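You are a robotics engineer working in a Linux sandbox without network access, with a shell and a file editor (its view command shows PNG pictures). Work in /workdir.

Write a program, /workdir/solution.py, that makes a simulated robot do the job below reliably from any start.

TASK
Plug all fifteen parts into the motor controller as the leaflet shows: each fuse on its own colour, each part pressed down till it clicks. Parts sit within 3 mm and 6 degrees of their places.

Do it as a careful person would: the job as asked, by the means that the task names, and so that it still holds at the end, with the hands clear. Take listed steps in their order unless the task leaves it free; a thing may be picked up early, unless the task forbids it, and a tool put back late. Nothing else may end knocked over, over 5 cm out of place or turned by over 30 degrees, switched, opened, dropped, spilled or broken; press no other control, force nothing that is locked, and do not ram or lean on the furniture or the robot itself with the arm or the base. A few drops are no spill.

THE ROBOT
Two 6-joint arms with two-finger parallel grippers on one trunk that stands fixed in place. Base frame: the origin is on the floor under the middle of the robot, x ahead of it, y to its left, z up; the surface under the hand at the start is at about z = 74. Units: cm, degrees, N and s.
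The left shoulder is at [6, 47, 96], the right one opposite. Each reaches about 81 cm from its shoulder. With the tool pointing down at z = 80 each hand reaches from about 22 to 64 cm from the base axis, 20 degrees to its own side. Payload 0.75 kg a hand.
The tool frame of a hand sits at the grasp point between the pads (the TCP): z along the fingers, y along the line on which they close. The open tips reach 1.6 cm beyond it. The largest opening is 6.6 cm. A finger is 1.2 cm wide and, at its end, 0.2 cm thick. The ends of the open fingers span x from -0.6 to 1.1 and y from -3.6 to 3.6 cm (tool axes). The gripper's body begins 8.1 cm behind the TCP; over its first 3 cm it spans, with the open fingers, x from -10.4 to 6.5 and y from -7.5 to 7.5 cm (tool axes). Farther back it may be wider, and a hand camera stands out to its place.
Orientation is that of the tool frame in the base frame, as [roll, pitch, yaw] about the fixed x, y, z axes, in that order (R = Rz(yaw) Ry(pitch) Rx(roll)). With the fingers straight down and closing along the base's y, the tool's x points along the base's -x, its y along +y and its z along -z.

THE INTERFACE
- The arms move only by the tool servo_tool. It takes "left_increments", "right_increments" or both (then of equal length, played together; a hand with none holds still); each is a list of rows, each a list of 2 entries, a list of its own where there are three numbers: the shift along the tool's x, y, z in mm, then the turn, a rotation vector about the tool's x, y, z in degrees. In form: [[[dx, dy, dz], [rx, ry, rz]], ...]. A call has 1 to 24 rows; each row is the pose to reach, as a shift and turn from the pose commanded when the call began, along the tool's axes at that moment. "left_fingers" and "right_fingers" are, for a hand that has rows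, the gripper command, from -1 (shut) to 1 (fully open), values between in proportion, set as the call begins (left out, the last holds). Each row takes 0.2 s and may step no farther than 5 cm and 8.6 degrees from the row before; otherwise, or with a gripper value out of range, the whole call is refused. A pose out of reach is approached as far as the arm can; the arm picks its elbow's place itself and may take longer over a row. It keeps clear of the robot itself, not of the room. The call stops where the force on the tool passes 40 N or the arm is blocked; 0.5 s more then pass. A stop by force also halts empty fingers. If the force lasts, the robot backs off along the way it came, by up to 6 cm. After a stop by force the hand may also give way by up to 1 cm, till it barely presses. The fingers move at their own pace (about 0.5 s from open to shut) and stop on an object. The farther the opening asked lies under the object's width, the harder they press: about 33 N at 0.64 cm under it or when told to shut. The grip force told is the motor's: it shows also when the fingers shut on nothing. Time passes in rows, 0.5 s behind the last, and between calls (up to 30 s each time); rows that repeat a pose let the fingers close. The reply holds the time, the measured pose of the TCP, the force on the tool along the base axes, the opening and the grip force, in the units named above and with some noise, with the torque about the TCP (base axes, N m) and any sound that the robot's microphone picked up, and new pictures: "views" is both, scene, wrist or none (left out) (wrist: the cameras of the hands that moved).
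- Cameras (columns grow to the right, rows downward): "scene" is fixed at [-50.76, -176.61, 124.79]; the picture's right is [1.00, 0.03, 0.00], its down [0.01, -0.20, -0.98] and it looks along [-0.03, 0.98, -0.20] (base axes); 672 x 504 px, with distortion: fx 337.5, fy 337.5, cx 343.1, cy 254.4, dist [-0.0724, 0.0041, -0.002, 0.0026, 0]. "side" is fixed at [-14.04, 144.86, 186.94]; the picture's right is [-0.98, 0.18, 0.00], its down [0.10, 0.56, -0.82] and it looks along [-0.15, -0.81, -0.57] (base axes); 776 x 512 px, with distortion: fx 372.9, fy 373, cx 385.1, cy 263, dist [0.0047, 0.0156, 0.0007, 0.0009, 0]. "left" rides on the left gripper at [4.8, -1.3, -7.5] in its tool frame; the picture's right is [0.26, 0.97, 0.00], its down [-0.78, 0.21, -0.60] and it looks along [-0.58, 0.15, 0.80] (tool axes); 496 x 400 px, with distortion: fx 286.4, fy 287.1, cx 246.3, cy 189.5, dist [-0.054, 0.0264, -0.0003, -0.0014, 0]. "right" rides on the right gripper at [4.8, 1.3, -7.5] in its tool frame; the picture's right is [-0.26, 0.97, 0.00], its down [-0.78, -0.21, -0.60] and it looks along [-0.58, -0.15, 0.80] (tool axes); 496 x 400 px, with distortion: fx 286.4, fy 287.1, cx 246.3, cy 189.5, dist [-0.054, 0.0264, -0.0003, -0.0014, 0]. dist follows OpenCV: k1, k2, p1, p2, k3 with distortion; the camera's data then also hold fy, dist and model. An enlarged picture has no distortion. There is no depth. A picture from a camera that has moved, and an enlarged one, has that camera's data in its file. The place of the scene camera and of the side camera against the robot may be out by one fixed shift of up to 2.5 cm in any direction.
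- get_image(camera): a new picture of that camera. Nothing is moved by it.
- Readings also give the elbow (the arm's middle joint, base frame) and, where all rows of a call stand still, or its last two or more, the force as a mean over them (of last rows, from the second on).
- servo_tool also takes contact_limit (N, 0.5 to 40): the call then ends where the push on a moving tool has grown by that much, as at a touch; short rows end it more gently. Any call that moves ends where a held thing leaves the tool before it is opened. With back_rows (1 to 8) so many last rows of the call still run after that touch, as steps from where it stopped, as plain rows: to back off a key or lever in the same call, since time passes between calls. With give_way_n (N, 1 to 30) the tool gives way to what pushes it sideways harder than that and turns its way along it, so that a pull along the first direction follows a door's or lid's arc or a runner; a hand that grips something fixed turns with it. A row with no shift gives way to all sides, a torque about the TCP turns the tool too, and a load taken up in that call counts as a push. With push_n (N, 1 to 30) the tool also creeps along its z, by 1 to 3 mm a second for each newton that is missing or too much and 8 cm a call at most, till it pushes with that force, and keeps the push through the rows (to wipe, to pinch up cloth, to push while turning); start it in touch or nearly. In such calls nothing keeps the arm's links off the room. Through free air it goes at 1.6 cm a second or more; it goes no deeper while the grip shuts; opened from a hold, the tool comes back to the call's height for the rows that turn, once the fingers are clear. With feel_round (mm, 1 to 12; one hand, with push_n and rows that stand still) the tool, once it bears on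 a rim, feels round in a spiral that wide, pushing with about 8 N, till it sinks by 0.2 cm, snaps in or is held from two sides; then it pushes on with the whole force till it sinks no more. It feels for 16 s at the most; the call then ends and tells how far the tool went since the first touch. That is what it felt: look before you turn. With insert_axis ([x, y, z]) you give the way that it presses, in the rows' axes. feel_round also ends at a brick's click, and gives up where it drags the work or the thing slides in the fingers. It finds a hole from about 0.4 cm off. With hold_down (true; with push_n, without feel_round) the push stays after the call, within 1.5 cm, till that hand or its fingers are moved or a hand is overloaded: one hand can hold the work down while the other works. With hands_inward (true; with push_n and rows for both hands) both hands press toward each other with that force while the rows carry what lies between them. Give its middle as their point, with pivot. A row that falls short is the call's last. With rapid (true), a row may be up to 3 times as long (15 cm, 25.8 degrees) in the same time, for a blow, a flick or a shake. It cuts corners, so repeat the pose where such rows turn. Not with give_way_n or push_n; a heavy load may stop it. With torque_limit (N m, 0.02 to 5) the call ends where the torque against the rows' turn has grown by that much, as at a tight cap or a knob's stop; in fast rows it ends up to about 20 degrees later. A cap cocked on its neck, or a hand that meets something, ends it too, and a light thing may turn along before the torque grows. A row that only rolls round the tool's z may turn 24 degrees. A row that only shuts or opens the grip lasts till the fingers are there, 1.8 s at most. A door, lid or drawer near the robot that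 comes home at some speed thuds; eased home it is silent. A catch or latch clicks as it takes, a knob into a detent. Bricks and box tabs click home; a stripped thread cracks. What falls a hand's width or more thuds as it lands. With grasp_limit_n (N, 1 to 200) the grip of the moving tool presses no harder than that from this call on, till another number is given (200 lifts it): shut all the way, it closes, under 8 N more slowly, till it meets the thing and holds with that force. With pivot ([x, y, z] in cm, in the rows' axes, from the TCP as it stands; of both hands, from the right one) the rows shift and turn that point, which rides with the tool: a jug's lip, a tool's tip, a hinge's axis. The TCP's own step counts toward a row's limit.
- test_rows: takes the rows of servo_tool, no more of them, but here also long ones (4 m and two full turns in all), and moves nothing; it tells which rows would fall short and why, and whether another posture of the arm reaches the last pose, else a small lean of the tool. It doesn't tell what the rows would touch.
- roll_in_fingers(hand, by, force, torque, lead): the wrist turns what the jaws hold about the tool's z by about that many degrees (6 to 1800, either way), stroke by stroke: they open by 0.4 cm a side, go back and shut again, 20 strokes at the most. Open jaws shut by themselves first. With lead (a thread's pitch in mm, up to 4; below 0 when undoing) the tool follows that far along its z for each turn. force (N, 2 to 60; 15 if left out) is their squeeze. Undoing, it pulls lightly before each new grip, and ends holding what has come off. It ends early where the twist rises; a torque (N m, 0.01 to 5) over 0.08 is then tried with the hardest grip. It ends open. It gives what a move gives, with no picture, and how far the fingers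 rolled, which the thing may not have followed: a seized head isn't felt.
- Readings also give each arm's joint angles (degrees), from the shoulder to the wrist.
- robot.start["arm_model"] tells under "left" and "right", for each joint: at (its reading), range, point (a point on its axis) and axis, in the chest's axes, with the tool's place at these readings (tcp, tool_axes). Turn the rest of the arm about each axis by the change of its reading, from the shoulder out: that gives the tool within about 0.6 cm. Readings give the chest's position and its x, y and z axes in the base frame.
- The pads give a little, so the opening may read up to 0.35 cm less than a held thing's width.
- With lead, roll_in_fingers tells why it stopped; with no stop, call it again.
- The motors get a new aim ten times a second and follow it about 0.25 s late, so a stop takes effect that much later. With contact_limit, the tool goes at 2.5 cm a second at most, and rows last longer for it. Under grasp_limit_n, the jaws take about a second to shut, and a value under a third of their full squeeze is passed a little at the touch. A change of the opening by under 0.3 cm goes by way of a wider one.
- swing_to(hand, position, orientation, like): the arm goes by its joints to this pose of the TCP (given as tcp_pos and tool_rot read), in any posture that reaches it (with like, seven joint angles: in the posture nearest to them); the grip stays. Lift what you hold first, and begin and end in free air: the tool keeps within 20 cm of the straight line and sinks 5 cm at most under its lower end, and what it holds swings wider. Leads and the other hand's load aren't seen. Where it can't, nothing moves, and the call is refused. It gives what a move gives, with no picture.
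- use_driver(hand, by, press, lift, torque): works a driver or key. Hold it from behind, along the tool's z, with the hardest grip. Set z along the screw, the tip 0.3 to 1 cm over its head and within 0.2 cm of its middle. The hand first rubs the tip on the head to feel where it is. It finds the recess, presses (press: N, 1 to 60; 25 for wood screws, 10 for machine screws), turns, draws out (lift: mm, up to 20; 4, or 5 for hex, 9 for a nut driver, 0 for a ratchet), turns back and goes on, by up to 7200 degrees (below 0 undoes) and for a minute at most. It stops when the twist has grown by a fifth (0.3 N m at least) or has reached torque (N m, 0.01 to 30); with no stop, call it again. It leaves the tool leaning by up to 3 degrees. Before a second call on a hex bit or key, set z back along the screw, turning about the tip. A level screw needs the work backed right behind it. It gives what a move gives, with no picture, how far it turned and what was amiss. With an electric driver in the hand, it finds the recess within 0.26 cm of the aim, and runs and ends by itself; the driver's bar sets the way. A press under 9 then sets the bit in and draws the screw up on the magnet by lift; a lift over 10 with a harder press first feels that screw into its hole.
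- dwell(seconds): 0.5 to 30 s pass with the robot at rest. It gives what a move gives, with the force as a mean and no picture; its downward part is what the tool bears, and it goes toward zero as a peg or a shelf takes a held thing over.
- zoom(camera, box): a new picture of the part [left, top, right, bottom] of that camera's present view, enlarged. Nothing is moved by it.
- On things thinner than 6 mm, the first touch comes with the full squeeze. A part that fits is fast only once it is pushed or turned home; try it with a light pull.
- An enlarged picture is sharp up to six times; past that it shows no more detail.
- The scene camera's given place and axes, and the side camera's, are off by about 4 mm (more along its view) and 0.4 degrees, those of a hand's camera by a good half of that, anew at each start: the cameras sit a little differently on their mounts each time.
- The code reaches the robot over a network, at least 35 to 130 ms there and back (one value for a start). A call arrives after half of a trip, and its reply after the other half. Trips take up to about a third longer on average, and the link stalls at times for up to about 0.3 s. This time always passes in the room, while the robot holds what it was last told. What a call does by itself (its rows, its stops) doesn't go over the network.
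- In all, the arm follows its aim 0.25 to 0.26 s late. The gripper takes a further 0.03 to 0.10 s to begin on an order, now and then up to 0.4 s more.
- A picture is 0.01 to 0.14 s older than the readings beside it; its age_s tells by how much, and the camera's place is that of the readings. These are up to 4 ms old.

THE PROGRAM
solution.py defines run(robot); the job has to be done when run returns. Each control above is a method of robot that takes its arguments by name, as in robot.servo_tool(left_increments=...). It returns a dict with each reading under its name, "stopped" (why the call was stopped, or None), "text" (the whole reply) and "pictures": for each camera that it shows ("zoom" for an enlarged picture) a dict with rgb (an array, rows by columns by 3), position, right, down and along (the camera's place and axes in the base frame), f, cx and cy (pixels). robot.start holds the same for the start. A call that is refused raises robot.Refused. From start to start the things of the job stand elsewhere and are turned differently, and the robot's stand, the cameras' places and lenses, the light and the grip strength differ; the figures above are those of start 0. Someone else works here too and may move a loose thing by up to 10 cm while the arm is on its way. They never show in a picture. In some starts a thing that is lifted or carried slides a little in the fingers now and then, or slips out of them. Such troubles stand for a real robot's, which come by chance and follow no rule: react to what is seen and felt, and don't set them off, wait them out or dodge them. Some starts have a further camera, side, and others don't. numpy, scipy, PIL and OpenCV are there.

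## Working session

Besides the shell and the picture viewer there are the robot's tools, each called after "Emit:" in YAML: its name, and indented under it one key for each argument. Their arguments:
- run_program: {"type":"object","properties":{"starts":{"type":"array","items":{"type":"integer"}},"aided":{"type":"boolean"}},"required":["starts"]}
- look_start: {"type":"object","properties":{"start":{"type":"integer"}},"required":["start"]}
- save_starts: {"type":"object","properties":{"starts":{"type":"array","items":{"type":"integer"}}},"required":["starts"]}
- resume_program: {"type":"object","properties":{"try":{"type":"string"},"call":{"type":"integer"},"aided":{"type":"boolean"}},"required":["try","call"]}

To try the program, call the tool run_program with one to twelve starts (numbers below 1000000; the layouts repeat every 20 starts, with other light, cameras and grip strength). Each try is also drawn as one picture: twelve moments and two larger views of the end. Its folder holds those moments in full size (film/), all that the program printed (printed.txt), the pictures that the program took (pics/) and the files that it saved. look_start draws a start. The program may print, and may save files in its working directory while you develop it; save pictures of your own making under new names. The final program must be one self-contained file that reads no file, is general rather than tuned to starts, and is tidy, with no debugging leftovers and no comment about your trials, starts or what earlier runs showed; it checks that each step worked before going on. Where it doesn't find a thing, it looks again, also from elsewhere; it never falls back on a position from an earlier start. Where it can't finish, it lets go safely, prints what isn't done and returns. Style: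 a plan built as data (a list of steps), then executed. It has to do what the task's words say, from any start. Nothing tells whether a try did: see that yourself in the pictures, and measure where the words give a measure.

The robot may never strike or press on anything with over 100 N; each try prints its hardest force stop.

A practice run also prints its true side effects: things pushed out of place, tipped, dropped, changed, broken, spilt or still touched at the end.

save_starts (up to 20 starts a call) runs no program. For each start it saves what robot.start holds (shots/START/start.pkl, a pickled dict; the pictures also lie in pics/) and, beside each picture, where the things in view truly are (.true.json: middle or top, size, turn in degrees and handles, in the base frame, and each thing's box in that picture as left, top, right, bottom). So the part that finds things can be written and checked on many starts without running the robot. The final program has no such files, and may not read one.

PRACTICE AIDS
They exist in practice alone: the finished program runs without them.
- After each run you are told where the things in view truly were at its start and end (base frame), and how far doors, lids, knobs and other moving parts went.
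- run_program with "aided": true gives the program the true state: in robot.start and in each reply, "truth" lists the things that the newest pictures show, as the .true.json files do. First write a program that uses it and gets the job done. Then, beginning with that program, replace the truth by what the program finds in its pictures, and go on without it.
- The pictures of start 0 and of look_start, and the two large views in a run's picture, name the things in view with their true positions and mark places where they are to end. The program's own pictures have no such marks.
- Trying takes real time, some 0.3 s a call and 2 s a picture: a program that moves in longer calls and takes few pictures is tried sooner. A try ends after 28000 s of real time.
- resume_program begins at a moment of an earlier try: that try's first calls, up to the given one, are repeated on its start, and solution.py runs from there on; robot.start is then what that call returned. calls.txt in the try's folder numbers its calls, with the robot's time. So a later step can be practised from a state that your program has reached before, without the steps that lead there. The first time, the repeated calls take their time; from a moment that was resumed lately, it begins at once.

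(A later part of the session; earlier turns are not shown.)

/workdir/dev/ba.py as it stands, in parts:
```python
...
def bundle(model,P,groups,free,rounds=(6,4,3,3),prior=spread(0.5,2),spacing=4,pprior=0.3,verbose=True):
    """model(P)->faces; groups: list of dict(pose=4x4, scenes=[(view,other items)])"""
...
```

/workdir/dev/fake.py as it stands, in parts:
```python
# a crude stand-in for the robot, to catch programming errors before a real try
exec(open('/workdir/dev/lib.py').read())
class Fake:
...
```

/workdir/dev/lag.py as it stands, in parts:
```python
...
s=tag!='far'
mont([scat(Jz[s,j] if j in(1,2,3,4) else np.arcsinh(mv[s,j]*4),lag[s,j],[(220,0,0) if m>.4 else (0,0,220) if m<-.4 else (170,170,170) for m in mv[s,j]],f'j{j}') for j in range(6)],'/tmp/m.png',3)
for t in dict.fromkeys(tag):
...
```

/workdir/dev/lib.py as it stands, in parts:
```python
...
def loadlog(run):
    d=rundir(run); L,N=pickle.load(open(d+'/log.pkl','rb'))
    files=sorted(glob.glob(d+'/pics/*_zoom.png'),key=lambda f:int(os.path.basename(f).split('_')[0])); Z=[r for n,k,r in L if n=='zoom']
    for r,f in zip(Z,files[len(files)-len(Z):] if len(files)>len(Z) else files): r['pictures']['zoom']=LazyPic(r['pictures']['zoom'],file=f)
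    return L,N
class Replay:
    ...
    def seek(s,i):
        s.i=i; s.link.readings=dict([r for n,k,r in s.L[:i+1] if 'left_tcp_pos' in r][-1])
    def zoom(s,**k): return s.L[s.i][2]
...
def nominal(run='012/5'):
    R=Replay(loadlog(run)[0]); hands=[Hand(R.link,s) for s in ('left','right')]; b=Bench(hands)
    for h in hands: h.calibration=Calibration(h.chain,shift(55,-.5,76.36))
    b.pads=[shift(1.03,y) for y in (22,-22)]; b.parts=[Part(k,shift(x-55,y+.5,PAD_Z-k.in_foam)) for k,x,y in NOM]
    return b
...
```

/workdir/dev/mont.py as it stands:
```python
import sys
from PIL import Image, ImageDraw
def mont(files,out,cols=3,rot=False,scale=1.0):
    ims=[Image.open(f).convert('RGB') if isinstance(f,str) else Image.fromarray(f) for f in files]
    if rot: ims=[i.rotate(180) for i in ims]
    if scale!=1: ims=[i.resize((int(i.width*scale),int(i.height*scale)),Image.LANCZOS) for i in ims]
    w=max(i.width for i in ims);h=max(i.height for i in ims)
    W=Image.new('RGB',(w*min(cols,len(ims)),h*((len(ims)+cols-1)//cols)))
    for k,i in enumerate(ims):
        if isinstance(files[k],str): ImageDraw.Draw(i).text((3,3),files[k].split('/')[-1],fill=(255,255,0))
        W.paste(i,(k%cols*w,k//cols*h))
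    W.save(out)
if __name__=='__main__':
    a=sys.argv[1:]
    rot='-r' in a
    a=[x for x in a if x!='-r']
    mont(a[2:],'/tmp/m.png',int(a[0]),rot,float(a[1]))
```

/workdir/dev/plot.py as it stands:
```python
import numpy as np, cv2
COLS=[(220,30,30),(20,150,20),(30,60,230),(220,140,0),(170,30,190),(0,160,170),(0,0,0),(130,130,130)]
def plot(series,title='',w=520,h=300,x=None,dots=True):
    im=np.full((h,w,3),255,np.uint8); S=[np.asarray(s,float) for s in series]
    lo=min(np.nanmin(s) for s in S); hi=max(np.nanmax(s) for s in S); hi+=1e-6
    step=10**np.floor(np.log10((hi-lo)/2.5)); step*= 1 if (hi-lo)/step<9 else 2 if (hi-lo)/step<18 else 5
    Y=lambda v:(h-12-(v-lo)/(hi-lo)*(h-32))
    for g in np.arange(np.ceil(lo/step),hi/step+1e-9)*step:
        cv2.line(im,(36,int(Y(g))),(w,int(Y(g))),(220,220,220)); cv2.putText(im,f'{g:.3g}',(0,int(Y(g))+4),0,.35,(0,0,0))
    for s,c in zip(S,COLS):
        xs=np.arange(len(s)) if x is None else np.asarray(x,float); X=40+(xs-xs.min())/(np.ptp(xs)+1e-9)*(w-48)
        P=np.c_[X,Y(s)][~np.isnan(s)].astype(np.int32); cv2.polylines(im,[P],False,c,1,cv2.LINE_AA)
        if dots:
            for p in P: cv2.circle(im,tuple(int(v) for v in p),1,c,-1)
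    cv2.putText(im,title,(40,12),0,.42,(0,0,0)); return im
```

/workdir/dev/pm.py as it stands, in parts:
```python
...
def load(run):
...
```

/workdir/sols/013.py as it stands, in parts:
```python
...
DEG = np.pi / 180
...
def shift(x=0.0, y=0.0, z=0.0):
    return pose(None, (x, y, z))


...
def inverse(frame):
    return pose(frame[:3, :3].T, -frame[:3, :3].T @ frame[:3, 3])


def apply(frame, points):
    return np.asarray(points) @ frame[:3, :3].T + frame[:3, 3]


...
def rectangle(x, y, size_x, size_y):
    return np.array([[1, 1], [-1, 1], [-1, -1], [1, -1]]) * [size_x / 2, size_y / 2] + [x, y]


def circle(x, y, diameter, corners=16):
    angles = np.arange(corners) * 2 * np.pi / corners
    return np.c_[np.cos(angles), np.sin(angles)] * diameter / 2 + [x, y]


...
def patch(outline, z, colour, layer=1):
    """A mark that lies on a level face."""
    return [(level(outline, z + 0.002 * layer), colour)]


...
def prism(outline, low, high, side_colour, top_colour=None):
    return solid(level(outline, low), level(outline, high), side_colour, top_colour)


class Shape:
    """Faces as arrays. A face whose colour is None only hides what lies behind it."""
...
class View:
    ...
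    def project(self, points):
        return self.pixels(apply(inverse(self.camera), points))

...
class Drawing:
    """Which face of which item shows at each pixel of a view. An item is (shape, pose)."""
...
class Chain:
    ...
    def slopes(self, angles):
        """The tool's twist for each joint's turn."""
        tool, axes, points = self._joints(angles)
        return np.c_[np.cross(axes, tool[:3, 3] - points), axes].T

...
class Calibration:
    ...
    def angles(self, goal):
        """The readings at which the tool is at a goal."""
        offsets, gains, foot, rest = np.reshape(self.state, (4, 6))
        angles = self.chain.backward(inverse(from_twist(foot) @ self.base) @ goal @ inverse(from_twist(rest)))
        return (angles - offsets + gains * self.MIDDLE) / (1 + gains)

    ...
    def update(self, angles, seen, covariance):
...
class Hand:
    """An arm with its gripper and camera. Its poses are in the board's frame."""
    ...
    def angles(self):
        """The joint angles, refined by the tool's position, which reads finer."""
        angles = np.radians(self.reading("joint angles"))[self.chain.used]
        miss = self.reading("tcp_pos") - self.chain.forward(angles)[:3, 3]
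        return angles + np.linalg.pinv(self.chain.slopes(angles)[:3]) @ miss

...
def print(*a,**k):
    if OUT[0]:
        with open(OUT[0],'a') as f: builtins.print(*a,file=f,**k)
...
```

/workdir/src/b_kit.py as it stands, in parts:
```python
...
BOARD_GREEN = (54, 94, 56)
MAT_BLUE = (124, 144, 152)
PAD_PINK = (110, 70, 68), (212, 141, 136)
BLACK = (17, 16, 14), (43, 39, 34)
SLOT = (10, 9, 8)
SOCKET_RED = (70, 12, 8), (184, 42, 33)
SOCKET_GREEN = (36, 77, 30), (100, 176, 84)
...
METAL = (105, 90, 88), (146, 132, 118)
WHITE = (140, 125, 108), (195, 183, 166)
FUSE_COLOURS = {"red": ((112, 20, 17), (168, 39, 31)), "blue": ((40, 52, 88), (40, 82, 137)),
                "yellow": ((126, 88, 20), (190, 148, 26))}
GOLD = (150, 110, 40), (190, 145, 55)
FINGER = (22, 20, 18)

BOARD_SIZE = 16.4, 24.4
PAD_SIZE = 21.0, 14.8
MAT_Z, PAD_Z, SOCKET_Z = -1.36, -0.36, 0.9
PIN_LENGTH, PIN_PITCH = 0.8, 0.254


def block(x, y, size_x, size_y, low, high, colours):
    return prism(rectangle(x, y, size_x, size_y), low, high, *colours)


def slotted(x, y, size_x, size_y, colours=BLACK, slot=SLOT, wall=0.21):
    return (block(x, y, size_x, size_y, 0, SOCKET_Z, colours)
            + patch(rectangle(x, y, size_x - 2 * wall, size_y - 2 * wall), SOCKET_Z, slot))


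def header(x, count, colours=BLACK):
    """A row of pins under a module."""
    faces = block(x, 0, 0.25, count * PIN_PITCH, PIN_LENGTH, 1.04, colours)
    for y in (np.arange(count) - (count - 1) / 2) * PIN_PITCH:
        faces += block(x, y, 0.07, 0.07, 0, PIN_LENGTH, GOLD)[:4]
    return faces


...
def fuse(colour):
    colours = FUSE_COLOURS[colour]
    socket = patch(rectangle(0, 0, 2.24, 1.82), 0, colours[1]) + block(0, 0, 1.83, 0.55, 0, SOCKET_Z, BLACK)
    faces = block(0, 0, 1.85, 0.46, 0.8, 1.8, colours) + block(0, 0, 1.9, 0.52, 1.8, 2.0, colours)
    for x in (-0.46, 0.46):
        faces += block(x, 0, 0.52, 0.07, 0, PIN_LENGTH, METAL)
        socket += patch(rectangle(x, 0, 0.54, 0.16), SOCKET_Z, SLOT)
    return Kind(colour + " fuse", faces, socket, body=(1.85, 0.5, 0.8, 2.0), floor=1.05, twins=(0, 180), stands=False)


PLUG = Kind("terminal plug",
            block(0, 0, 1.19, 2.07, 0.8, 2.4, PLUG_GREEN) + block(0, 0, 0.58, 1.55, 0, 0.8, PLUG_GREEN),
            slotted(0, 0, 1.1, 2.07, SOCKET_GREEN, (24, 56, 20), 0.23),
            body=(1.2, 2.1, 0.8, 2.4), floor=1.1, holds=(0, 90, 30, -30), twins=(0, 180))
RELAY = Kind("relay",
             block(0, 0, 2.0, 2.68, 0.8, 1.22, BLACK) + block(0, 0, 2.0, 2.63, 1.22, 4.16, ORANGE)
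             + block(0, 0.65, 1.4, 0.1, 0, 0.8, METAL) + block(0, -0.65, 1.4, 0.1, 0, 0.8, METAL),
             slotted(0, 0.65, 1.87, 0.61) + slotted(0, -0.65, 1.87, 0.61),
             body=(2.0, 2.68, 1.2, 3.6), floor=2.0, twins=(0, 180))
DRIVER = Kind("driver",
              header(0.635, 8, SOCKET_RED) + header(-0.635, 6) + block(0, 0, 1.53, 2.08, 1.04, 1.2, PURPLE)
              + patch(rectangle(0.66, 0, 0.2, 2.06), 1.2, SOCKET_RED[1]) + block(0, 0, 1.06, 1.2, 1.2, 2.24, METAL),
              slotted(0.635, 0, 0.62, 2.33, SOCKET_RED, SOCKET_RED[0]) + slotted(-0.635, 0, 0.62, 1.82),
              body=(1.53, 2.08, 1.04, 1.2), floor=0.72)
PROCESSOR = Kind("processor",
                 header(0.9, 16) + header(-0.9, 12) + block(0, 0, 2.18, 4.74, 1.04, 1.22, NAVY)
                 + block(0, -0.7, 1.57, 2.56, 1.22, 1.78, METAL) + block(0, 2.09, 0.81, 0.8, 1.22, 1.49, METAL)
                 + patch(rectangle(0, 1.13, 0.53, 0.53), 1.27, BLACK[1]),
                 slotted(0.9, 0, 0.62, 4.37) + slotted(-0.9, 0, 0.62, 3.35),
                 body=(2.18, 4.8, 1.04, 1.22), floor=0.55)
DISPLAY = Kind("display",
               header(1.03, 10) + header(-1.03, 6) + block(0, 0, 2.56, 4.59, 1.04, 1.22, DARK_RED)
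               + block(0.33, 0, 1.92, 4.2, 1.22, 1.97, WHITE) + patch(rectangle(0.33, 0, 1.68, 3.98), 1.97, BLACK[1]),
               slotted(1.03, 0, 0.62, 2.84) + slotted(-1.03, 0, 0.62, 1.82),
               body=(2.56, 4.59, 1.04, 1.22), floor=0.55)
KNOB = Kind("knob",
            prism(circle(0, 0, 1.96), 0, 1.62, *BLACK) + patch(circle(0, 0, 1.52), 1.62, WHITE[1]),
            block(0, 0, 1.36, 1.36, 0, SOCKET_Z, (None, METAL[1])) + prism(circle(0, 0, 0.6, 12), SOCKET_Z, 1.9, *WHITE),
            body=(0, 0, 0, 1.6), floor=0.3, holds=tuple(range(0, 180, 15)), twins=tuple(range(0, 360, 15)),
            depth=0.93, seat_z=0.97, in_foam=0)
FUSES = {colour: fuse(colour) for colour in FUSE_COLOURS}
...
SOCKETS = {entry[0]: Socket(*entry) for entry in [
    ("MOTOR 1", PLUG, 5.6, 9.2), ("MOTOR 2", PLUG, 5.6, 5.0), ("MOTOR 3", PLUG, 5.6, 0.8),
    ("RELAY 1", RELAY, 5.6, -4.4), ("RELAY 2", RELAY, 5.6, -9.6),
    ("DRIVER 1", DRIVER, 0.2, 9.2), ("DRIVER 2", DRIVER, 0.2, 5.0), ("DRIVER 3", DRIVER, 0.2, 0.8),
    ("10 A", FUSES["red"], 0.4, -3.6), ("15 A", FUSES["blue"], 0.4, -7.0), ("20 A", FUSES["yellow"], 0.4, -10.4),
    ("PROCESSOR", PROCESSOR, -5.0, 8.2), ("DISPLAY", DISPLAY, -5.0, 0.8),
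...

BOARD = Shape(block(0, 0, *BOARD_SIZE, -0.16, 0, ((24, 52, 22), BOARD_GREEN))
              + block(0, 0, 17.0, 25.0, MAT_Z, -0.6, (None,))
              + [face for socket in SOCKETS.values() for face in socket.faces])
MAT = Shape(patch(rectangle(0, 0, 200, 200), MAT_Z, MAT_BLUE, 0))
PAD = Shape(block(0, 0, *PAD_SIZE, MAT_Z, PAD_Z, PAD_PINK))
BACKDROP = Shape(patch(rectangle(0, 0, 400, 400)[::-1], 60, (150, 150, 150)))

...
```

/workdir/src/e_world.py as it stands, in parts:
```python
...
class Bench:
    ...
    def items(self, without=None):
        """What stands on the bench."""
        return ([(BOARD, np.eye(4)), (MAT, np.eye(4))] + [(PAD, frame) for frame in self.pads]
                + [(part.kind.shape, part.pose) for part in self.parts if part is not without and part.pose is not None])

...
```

```bash
cd /workdir && cat >> dev/lib.py <<'E'
def obj(cls,d): o=cls.__new__(cls); o.__dict__.update(d); return o
def loadviews(f='/workdir/dev/views.pkl',keep=lambda r,i,s,sc:True):
    out=[]
    for r,i,s,d,sc in pickle.load(open(f,'rb')):
        if keep(r,i,s,sc): v=obj(View,d); v.smooth=v.smooth.astype(np.float32); v.foreground=[(obj(Shape,a),f) for a,f in v.foreground]; out.append((r,i,s,v,sc))
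    return out
exec(open('/workdir/dev/ba.py').read())
E
cat > /tmp/a.py <<'E'
exec(open('/workdir/dev/lib.py').read())
V=loadviews(keep=lambda r,i,s,sc:sc>.72 and (r[:3]!='008' or r in('008/0','008/5')))
PRINT=(150,165,140)
def outline(x,y,sx,sy,w):
    return [f for s in (1,-1) for f in patch(rectangle(x+s*sx/2,y,w,sy+w),0,PRINT)+patch(rectangle(x,y+s*sy/2,sx-w,w),0,PRINT)]
P=dict(bx=0,bsx=16.4,bsy=24.4,px=1,py=22,psx=21,psy=14.8,pz=-.36,mz=-1.36,sz=.9,w=.07,ox=0,oy=0,
 plx=1.1,ply=2.07,plw=.23,plox=2.5,ploy=2.5, rx=1.87,ry=.61,rd=.65,rw=.21,rox=2.5,roy=3.1, dd=.635,dx=.62,d8=2.33,d6=1.82,dw=.21,dox=2.4,doy=2.5,
 fx=1.83,fy=.55,fpx=2.24,fpy=1.82,fs=.46,fsx=.54,fsy=.16, cd=.9,c16=4.37,c12=3.35,cox=2.6,coy=5.3, sd=1.03,s10=2.84,sox=3.0,soy=5.0,kx=1.36,kd=.6,kz=1.9,kh=.9)
def model(P):
    g=type('P',(),P); Z=g.sz
    def sl(x,y,sx,sy,c=BLACK,slot=SLOT,w=.21): return block(x,y,sx,sy,0,Z,c)+patch(rectangle(x,y,sx-2*w,sy-2*w),Z,slot)
    S={PLUG:sl(0,0,g.plx,g.ply,SOCKET_GREEN,(24,56,20),g.plw)+outline(g.ox,g.oy,g.plox,g.ploy,g.w),
       RELAY:sl(0,g.rd,g.rx,g.ry,w=g.rw)+sl(0,-g.rd,g.rx,g.ry,w=g.rw)+outline(g.ox,g.oy,g.rox,g.roy,g.w),
       DRIVER:sl(g.dd,0,g.dx,g.d8,SOCKET_RED,SOCKET_RED[0],g.dw)+sl(-g.dd,0,g.dx,g.d6,w=g.dw)+outline(g.ox,g.oy,g.dox,g.doy,g.w),
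       PROCESSOR:sl(g.cd,0,g.dx,g.c16,w=g.dw)+sl(-g.cd,0,g.dx,g.c12,w=g.dw)+outline(g.ox,g.oy,g.cox,g.coy,g.w),
       DISPLAY:sl(g.sd,0,g.dx,g.s10,w=g.dw)+sl(-g.sd,0,g.dx,g.d6,w=g.dw)+outline(g.ox,g.oy,g.sox,g.soy,g.w),
       KNOB:block(0,0,g.kx,g.kx,0,g.kh,(None,METAL[1]))+prism(circle(0,0,g.kd,12),g.kh,g.kz,*WHITE)}
    for c,k in FUSES.items(): S[k]=patch(rectangle(g.ox,g.oy,g.fpx,g.fpy),0,FUSE_COLOURS[c][1])+block(0,0,g.fx,g.fy,0,Z,BLACK)+patch(rectangle(g.fs,0,g.fsx,g.fsy),Z,SLOT)+patch(rectangle(-g.fs,0,g.fsx,g.fsy),Z,SLOT)
    return (block(g.bx,0,g.bsx,g.bsy,-.16,0,((24,52,22),BOARD_GREEN))+block(0,0,17,25,g.mz,-.6,(None,))+[f for s in(1,-1) for f in block(g.px,s*g.py,g.psx,g.psy,g.mz,g.pz,PAD_PINK)]
       +[(c+[s.x,s.y,0],col) for s in SOCKETS.values() for c,col in S[s.kind]])
parts=[(p.kind.shape,p.pose) for p in nominal().parts]
G=[dict(pose=np.eye(4),scenes=[(v,[(MAT,shift(z=-.05))]+v.foreground+parts)]) for r,i,s,v,sc in V]; print(len(G))
P=bundle(model,P,G,list(P),rounds=(5,3,3,2))
S=40; X,Y=np.meshgrid(np.arange(9.5,-9.5,-1/S),np.arange(13,-13,-1/S),indexing='ij'); Q=np.stack([X,Y,0*X],-1); a=w=0
for g in G:
    v=g['scenes'][0][0]; v.camera=inverse(g['pose'])@v.camera
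    d=Drawing(v,[(BOARD,np.eye(4))]+v.foreground); u=v.project(Q).astype(np.float32); loc=apply(inverse(v.camera),Q)
    m=cv2.remap(cv2.erode((d.face==4).astype(np.uint8),np.ones((3,3))),u,None,cv2.INTER_NEAREST)*(loc[...,2]>1)*(v.f/np.maximum(loc[...,2],1))**2
    a=a+cv2.remap(v.smooth,u,None,cv2.INTER_CUBIC)/d.gain*m[...,None]; w=w+m
Image.fromarray(np.clip(a/(w[...,None]+1e-6)*1.2,0,255).astype(np.uint8)).resize((1300,950),Image.BICUBIC).save('/tmp/m.png')
E
time python3 /tmp/a.py; cp /tmp/a.py dev/ba_board.py
```

```text
147
reach 5 score,rms [0.85 0.72]
reach 3 score,rms [0.84 0.48]
reach 3 score,rms [0.82 0.44]
reach 2 score,rms [0.8  0.36]
bx 0.007(2), bsx 16.398(5), bsy 24.371(4), px 1.024(5), py 22.045(6), psx 21.029(9), psy 14.906(9), pz -0.434(3), mz -1.427(4), sz 0.869(1), w 0.105(1), ox 0.001(2), oy -0.004(1), plx 1.075(6), ply 2.090(6), plw 0.239(4), plox 2.381(6), ploy 2.477(6), rx 1.893(7), ry 0.609(3), rd 0.650(1), rw 0.206(3), rox 2.468(6), roy 3.074(3), dd 0.637(1), dx 0.625(1), d8 2.324(3), d6 1.813(3), dw 0.215(1), dox 2.389(4), doy 2.468(2), fx 1.821(5), fy 0.527(2), fpx 2.231(3), fpy 1.825(2), fs 0.458(4), fsx 0.539(8), fsy 0.197(4), cd 0.890(1), c16 4.338(8), c12 3.328(8), cox 2.550(5), coy 5.294(5), sd 1.019(2), s10 2.813(10), sox 2.962(5), soy 4.969(6), kx 1.408(7), kd 0.599(8), kz 1.908(8), kh 0.874(7)
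real	0m20.430s
user	0m31.565s
sys	0m1.742s
```

View /tmp/m.png

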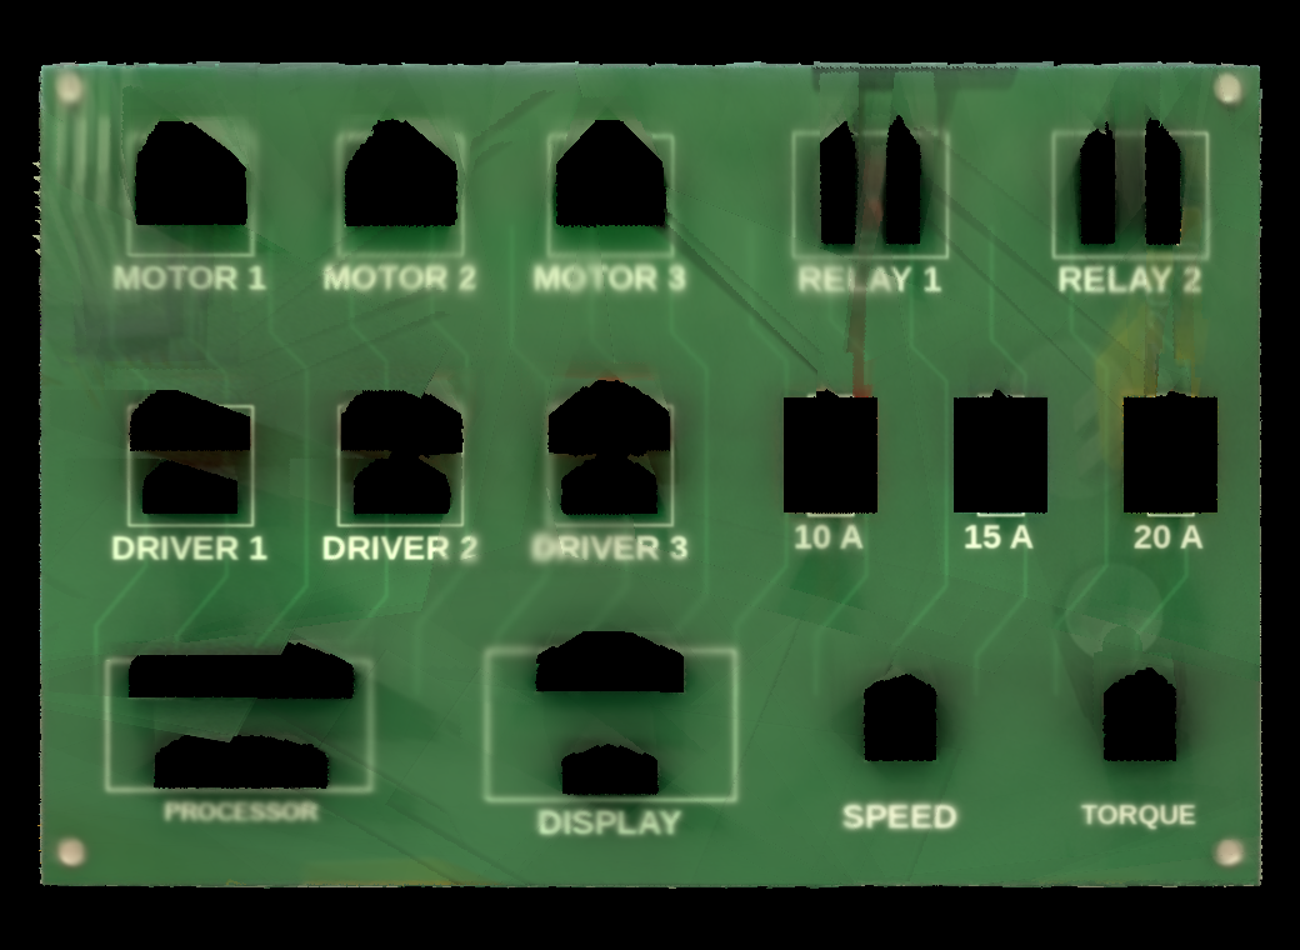

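```bash
cd /workdir && cat > /tmp/a.py <<'E'
exec(open('/workdir/dev/lib.py').read())
for run,rng in (('013/2',range(31,49)),('013/3',range(31,39)),('013/4',range(59,75))):
    L,_=loadlog(run); R=Replay(L); H={s:Hand(R.link,s) for s in ('left','right')}
    for i in rng:
        n,k,r=L[i]
        if n!='servo_tool': continue
        s='left' if 'left_increments' in k else 'right'; R.seek(i); h=H[s]; q=h.angles(); J=h.chain.slopes(q); J[:3]/=100
        print(run,i,s[0],(q/DEG).round(0),'F',r[s+'_wrist_force'],'tau',J.T@np.r_[r[s+'_wrist_force'],r[s+'_wrist_torque']],len(k[s+'_increments']))
    print(L[rng[-1]][1])
print(h.chain.crook/DEG,h.chain.upper,h.chain.fore,h.chain.hand,h.chain.range/DEG)
E
python3 /tmp/a.py | cut -c1-330 | sed -E 's/([0-9]\.[0-9]{2})[0-9]+/\1/g'
```

```text
013/2 31 l [ 31.  39.  86. -20.  34.  46.] F [1.8, -0.6, 4.0] tau [-0.32 -2.25 -1.68 -0.09 -0.28  0.11] 12
013/2 33 l [ 31.  41.  86. -21.  32.  49.] F [-3.2, 2.1, 5.6] tau [-0.34 -2.16 -0.09  0.01  0.63  0.06] 4
013/2 35 l [ 31.  42.  86. -22.  31.  49.] F [0.3, -0.1, 7.4] tau [-0.19 -3.83 -2.08 -0.16 -0.14  0.07] 2
013/2 36 l [ 31.  42.  86. -22.  31.  49.] F [-9.9, 7.1, 1.7] tau [-0.8   1.01  3.66 -0.05  1.85 -0.19] 3
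013/2 37 l [ 31.  40.  86. -21.  33.  48.] F [0.8, -0.5, -7.6] tau [ 0.18  3.81  1.81  0.13  0.02 -0.07] 5
013/2 38 l [ 43.  51.  60. -20.  50.  53.] F [0.6, -1.5, 2.9] tau [ 0.4  -1.73 -1.15  0.03 -0.18  0.04] 13
013/2 39 r [ 37.  48.  59.  23.  55. -54.] F [-14.8, -10.6, 1.1] tau [ 1.48  1.19  4.32 -0.32  3.26 -0.04] 8
013/2 42 l [ 46.  64.  37. -25.  72.  48.] F [-16.3, 16.4, 3.1] tau [-1.68  1.72  4.43  0.31  4.35  0.06] 4
013/2 45 l [ 47.  69.  27. -26.  80.  46.] F [-18.2, 21.1, 5.9] tau [-3.19  0.76  4.01 -0.34  5.51 -0.01] 2
013/2 48 l [ 47.  68.  25. -26.  81.  46.] F [-12.3, 14.4, 0.6] tau [-2.13  1.93  3.17 -0.07  3.45  0.04] 2
{'left_increments': [[[-2.17, 0.55, -4.71], [0.37, -0.14, 0.32]], [[-5.54, -0.24, -8.08], [0.25, -0.75, -0.10]]]}
013/3 31 r [ 32.  52.  62. -22.  41.  44.] F [3.8, 2.2, 4.6] tau [-0.03 -3.32 -2.67 -0.2  -0.79  0.1 ] 12
013/3 33 r [ 32.  55.  60. -22.  41.  44.] F [-14.6, -9.0, 3.9] tau [-0.75  0.34  3.57  0.28  2.62  0.06] 4
013/3 35 r [ 32.  56.  59. -21.  42.  44.] F [-17.8, -11.3, 8.5] tau [-1.14 -1.3   3.63 -0.02  3.5  -0.08] 3
013/3 36 r [ 32.  56.  59. -21.  42.  44.] F [-2.8, -1.7, 0.4] tau [ 0.   -0.01  0.49 -0.01  0.19 -0.04] 3
013/3 37 r [ 32.  56.  58. -20.  42.  43.] F [12.3, 6.9, -18.4] tau [ 0.44  8.61  1.74  0.34 -1.83 -0.03] 5
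013/3 38 r [ 32.  56.  58. -19.  45.  42.] F [5.2, 4.6, 2.7] tau [ 0.84 -2.41 -2.48  0.08 -0.96  0.11] 19
{'right_increments': [[[6.01, -0.92, 9.79], [0.13, 0.56, 0.07]], [[-1.70, -0.81, -3.30], [0.16, 0.51, 0.06]], [[-9.49, -1.01, -16.32
013/4 59 r [  37.   47.   82.   70.   42. -102.] F [11.5, 8.5, -10.1] tau [-2.27  3.52 -1.42  0.23 -2.79  0.09] 5
013/4 60 r [ 45.  60.  43. -38.  52.  66.] F [-5.3, -5.1, 3.6] tau [-0.82 -1.45  0.31 -0.09  1.25  0.09] 24
013/4 61 r [ 45.  63.  43. -40.  50.  69.] F [1.9, 2.5, 3.7] tau [ 0.36 -2.69 -1.86 -0.22 -0.44  0.09] 4
013/4 62 l [ 33.  52.  51.  19.  60. -58.] F [-15.4, 10.0, 0.7] tau [ 0.95  1.48  4.19 -0.33  3.27 -0.07] 7
013/4 65 r [ 45.  64.  43. -45.  49.  73.] F [-1.7, -2.7, 3.6] tau [-1.06 -1.71 -0.41 -0.24  0.79  0.07] 2
013/4 68 r [ 45.  64.  45. -47.  47.  77.] F [19.2, 20.5, -8.3] tau [ 3.26  1.58 -3.13  0.08 -4.13  0.07] 2
013/4 69 r [ 45.  64.  44. -48.  47.  77.] F [-15.7, -15.2, 5.6] tau [-2.21 -0.26  3.08  0.33  3.62  0.06] 4
013/4 70 r [ 45.  64.  45. -47.  48.  76.] F [18.8, 19.2, -9.5] tau [ 3.09  2.22 -2.72 -0.08 -4.3  -0.09] 2
013/4 71 r [ 46.  64.  45. -48.  47.  77.] F [-9.8, -8.0, 7.8] tau [-0.74 -3.05  0.23 -0.07  2.06  0.09] 3
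013/4 72 r [ 45.  64.  44. -47.  48.  76.] F [1.2, 1.6, -8.4] tau [ 0.65  5.15  2.51  0.73 -0.35 -0.06] 2
013/4 73 r [ 45.  64.  45. -48.  47.  77.] F [-2.6, -3.0, 6.7] tau [-0.92 -3.63 -1.34 -0.47  0.84  0.07] 3
013/4 74 r [ 45.  64.  45. -47.  48.  76.] F [15.9, 15.3, -9.4] tau [ 2.28  2.63 -1.89  0.02 -3.71 -0.05] 2
{'right_increments': [[[-20.68, 4.04, -15.75], [-0.78, -1.10, 0.94]], [[-23.06, 4.78, -19.77], [-0.85, -0.89, 0.87]]]}
11.21 30.58 30.00 19.97 [[-175.  175.]
 [-104.   70.]
 [   2.  178.]
 [-175.  175.]
 [-105.  126.]
 [-175.  175.]]
```

```bash
cd /workdir && python3 - <<'E'
p='/workdir/src/b_kit.py'; s=open(p).read()
def rep(a,b,n=1):
    global s
    assert a in s,a
    s=s.replace(a,b)
rep("""BOARD_SIZE = 16.4, 24.4
PAD_SIZE = 21.0, 14.8
MAT_Z, PAD_Z, SOCKET_Z = -1.36, -0.36, 0.9
""","""BOARD_SIZE = 16.4, 24.4
PADS = [(1.02, y, 21.0, 14.9) for y in (22.04, -22.04)]
MAT = 1.0, 0, 30.0, 60.0
TABLE_Z, MAT_Z, PAD_Z, SOCKET_Z = -2.42, -1.42, -0.42, 0.86
""")
rep("FINGER = (22, 20, 18)","PRINT = (140, 155, 130)\nFINGER = (22, 20, 18)")
rep('''def header(x''','''def printed_frame(size_x, size_y, line=0.08):
    return [face for side in (1, -1) for outline in (rectangle(side * size_x / 2, 0, line, size_y + line),
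                                                     rectangle(0, side * size_y / 2, size_x - line, line))
            for face in patch(outline, 0, PRINT)]


def header(x''')
rep("slotted(0, 0, 1.1, 2.07, SOCKET_GREEN, (24, 56, 20), 0.23),","slotted(0, 0, 1.08, 2.08, SOCKET_GREEN, (24, 56, 20), 0.23) + printed_frame(2.38, 2.48),")
rep("slotted(0, 0.65, 1.87, 0.61) + slotted(0, -0.65, 1.87, 0.61),","slotted(0, 0.65, 1.89, 0.61) + slotted(0, -0.65, 1.89, 0.61) + printed_frame(2.47, 3.07),")
rep("slotted(-0.635, 0, 0.62, 1.82),","slotted(-0.635, 0, 0.62, 1.82)\n              + printed_frame(2.39, 2.47),")
rep("slotted(0.9, 0, 0.62, 4.37) + slotted(-0.9, 0, 0.62, 3.35),","slotted(0.89, 0, 0.62, 4.35) + slotted(-0.89, 0, 0.62, 3.34) + printed_frame(2.55, 5.29),")
rep("header(0.9, 16) + header(-0.9, 12)","header(0.89, 16) + header(-0.89, 12)")
rep("header(1.03, 10) + header(-1.03, 6)","header(1.02, 10) + header(-1.02, 6)")
rep("slotted(1.03, 0, 0.62, 2.84) + slotted(-1.03, 0, 0.62, 1.82),","slotted(1.02, 0, 0.62, 2.83) + slotted(-1.02, 0, 0.62, 1.82) + printed_frame(2.96, 4.97),")
rep("block(0, 0, 1.36, 1.36, 0, SOCKET_Z","block(0, 0, 1.4, 1.4, 0, SOCKET_Z")
rep("depth=0.93, seat_z=0.97","depth=1.0, seat_z=0.92")
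rep("block(0, 0, 1.83, 0.55, 0, SOCKET_Z, BLACK)","block(0, 0, 1.82, 0.53, 0, SOCKET_Z, BLACK)")
rep("rectangle(x, 0, 0.54, 0.16)","rectangle(x, 0, 0.54, 0.18)")
i=s.index("BOARD = Shape("); j=s.index("BACKDROP =")
s=s[:i]+'''KIT = Shape(block(0, 0, *BOARD_SIZE, -0.16, 0, ((24, 52, 22), BOARD_GREEN))
            + block(0, 0, 17.0, 25.0, MAT_Z, -0.6, (None,))
            + block(*MAT, TABLE_Z, MAT_Z, (None, MAT_BLUE))
            + [face for pad in PADS for face in block(*pad, MAT_Z, PAD_Z, PAD_PINK)]
            + [face for socket in SOCKETS.values() for face in socket.faces])
LEVELS = [(MAT, MAT_Z), ((0, 0, *BOARD_SIZE), 0)] + [(pad, PAD_Z) for pad in PADS]
'''+s[j:]
open(p,'w').write(s)
E
cat > /tmp/a.py <<'E'
exec(open('/workdir/dev/lib.py').read())
mont([f for n in (1,2,3,4) for f in sorted(glob.glob(f'/workdir/runs/013_start{n}/pics/*zoom.png'))[4:6]+sorted(glob.glob(f'/workdir/runs/013_start{n}/pics/*zoom.png'))[10:12]],'/tmp/m.png',4,True,.75)
E
python3 /tmp/a.py
```

```text
(no output)
```

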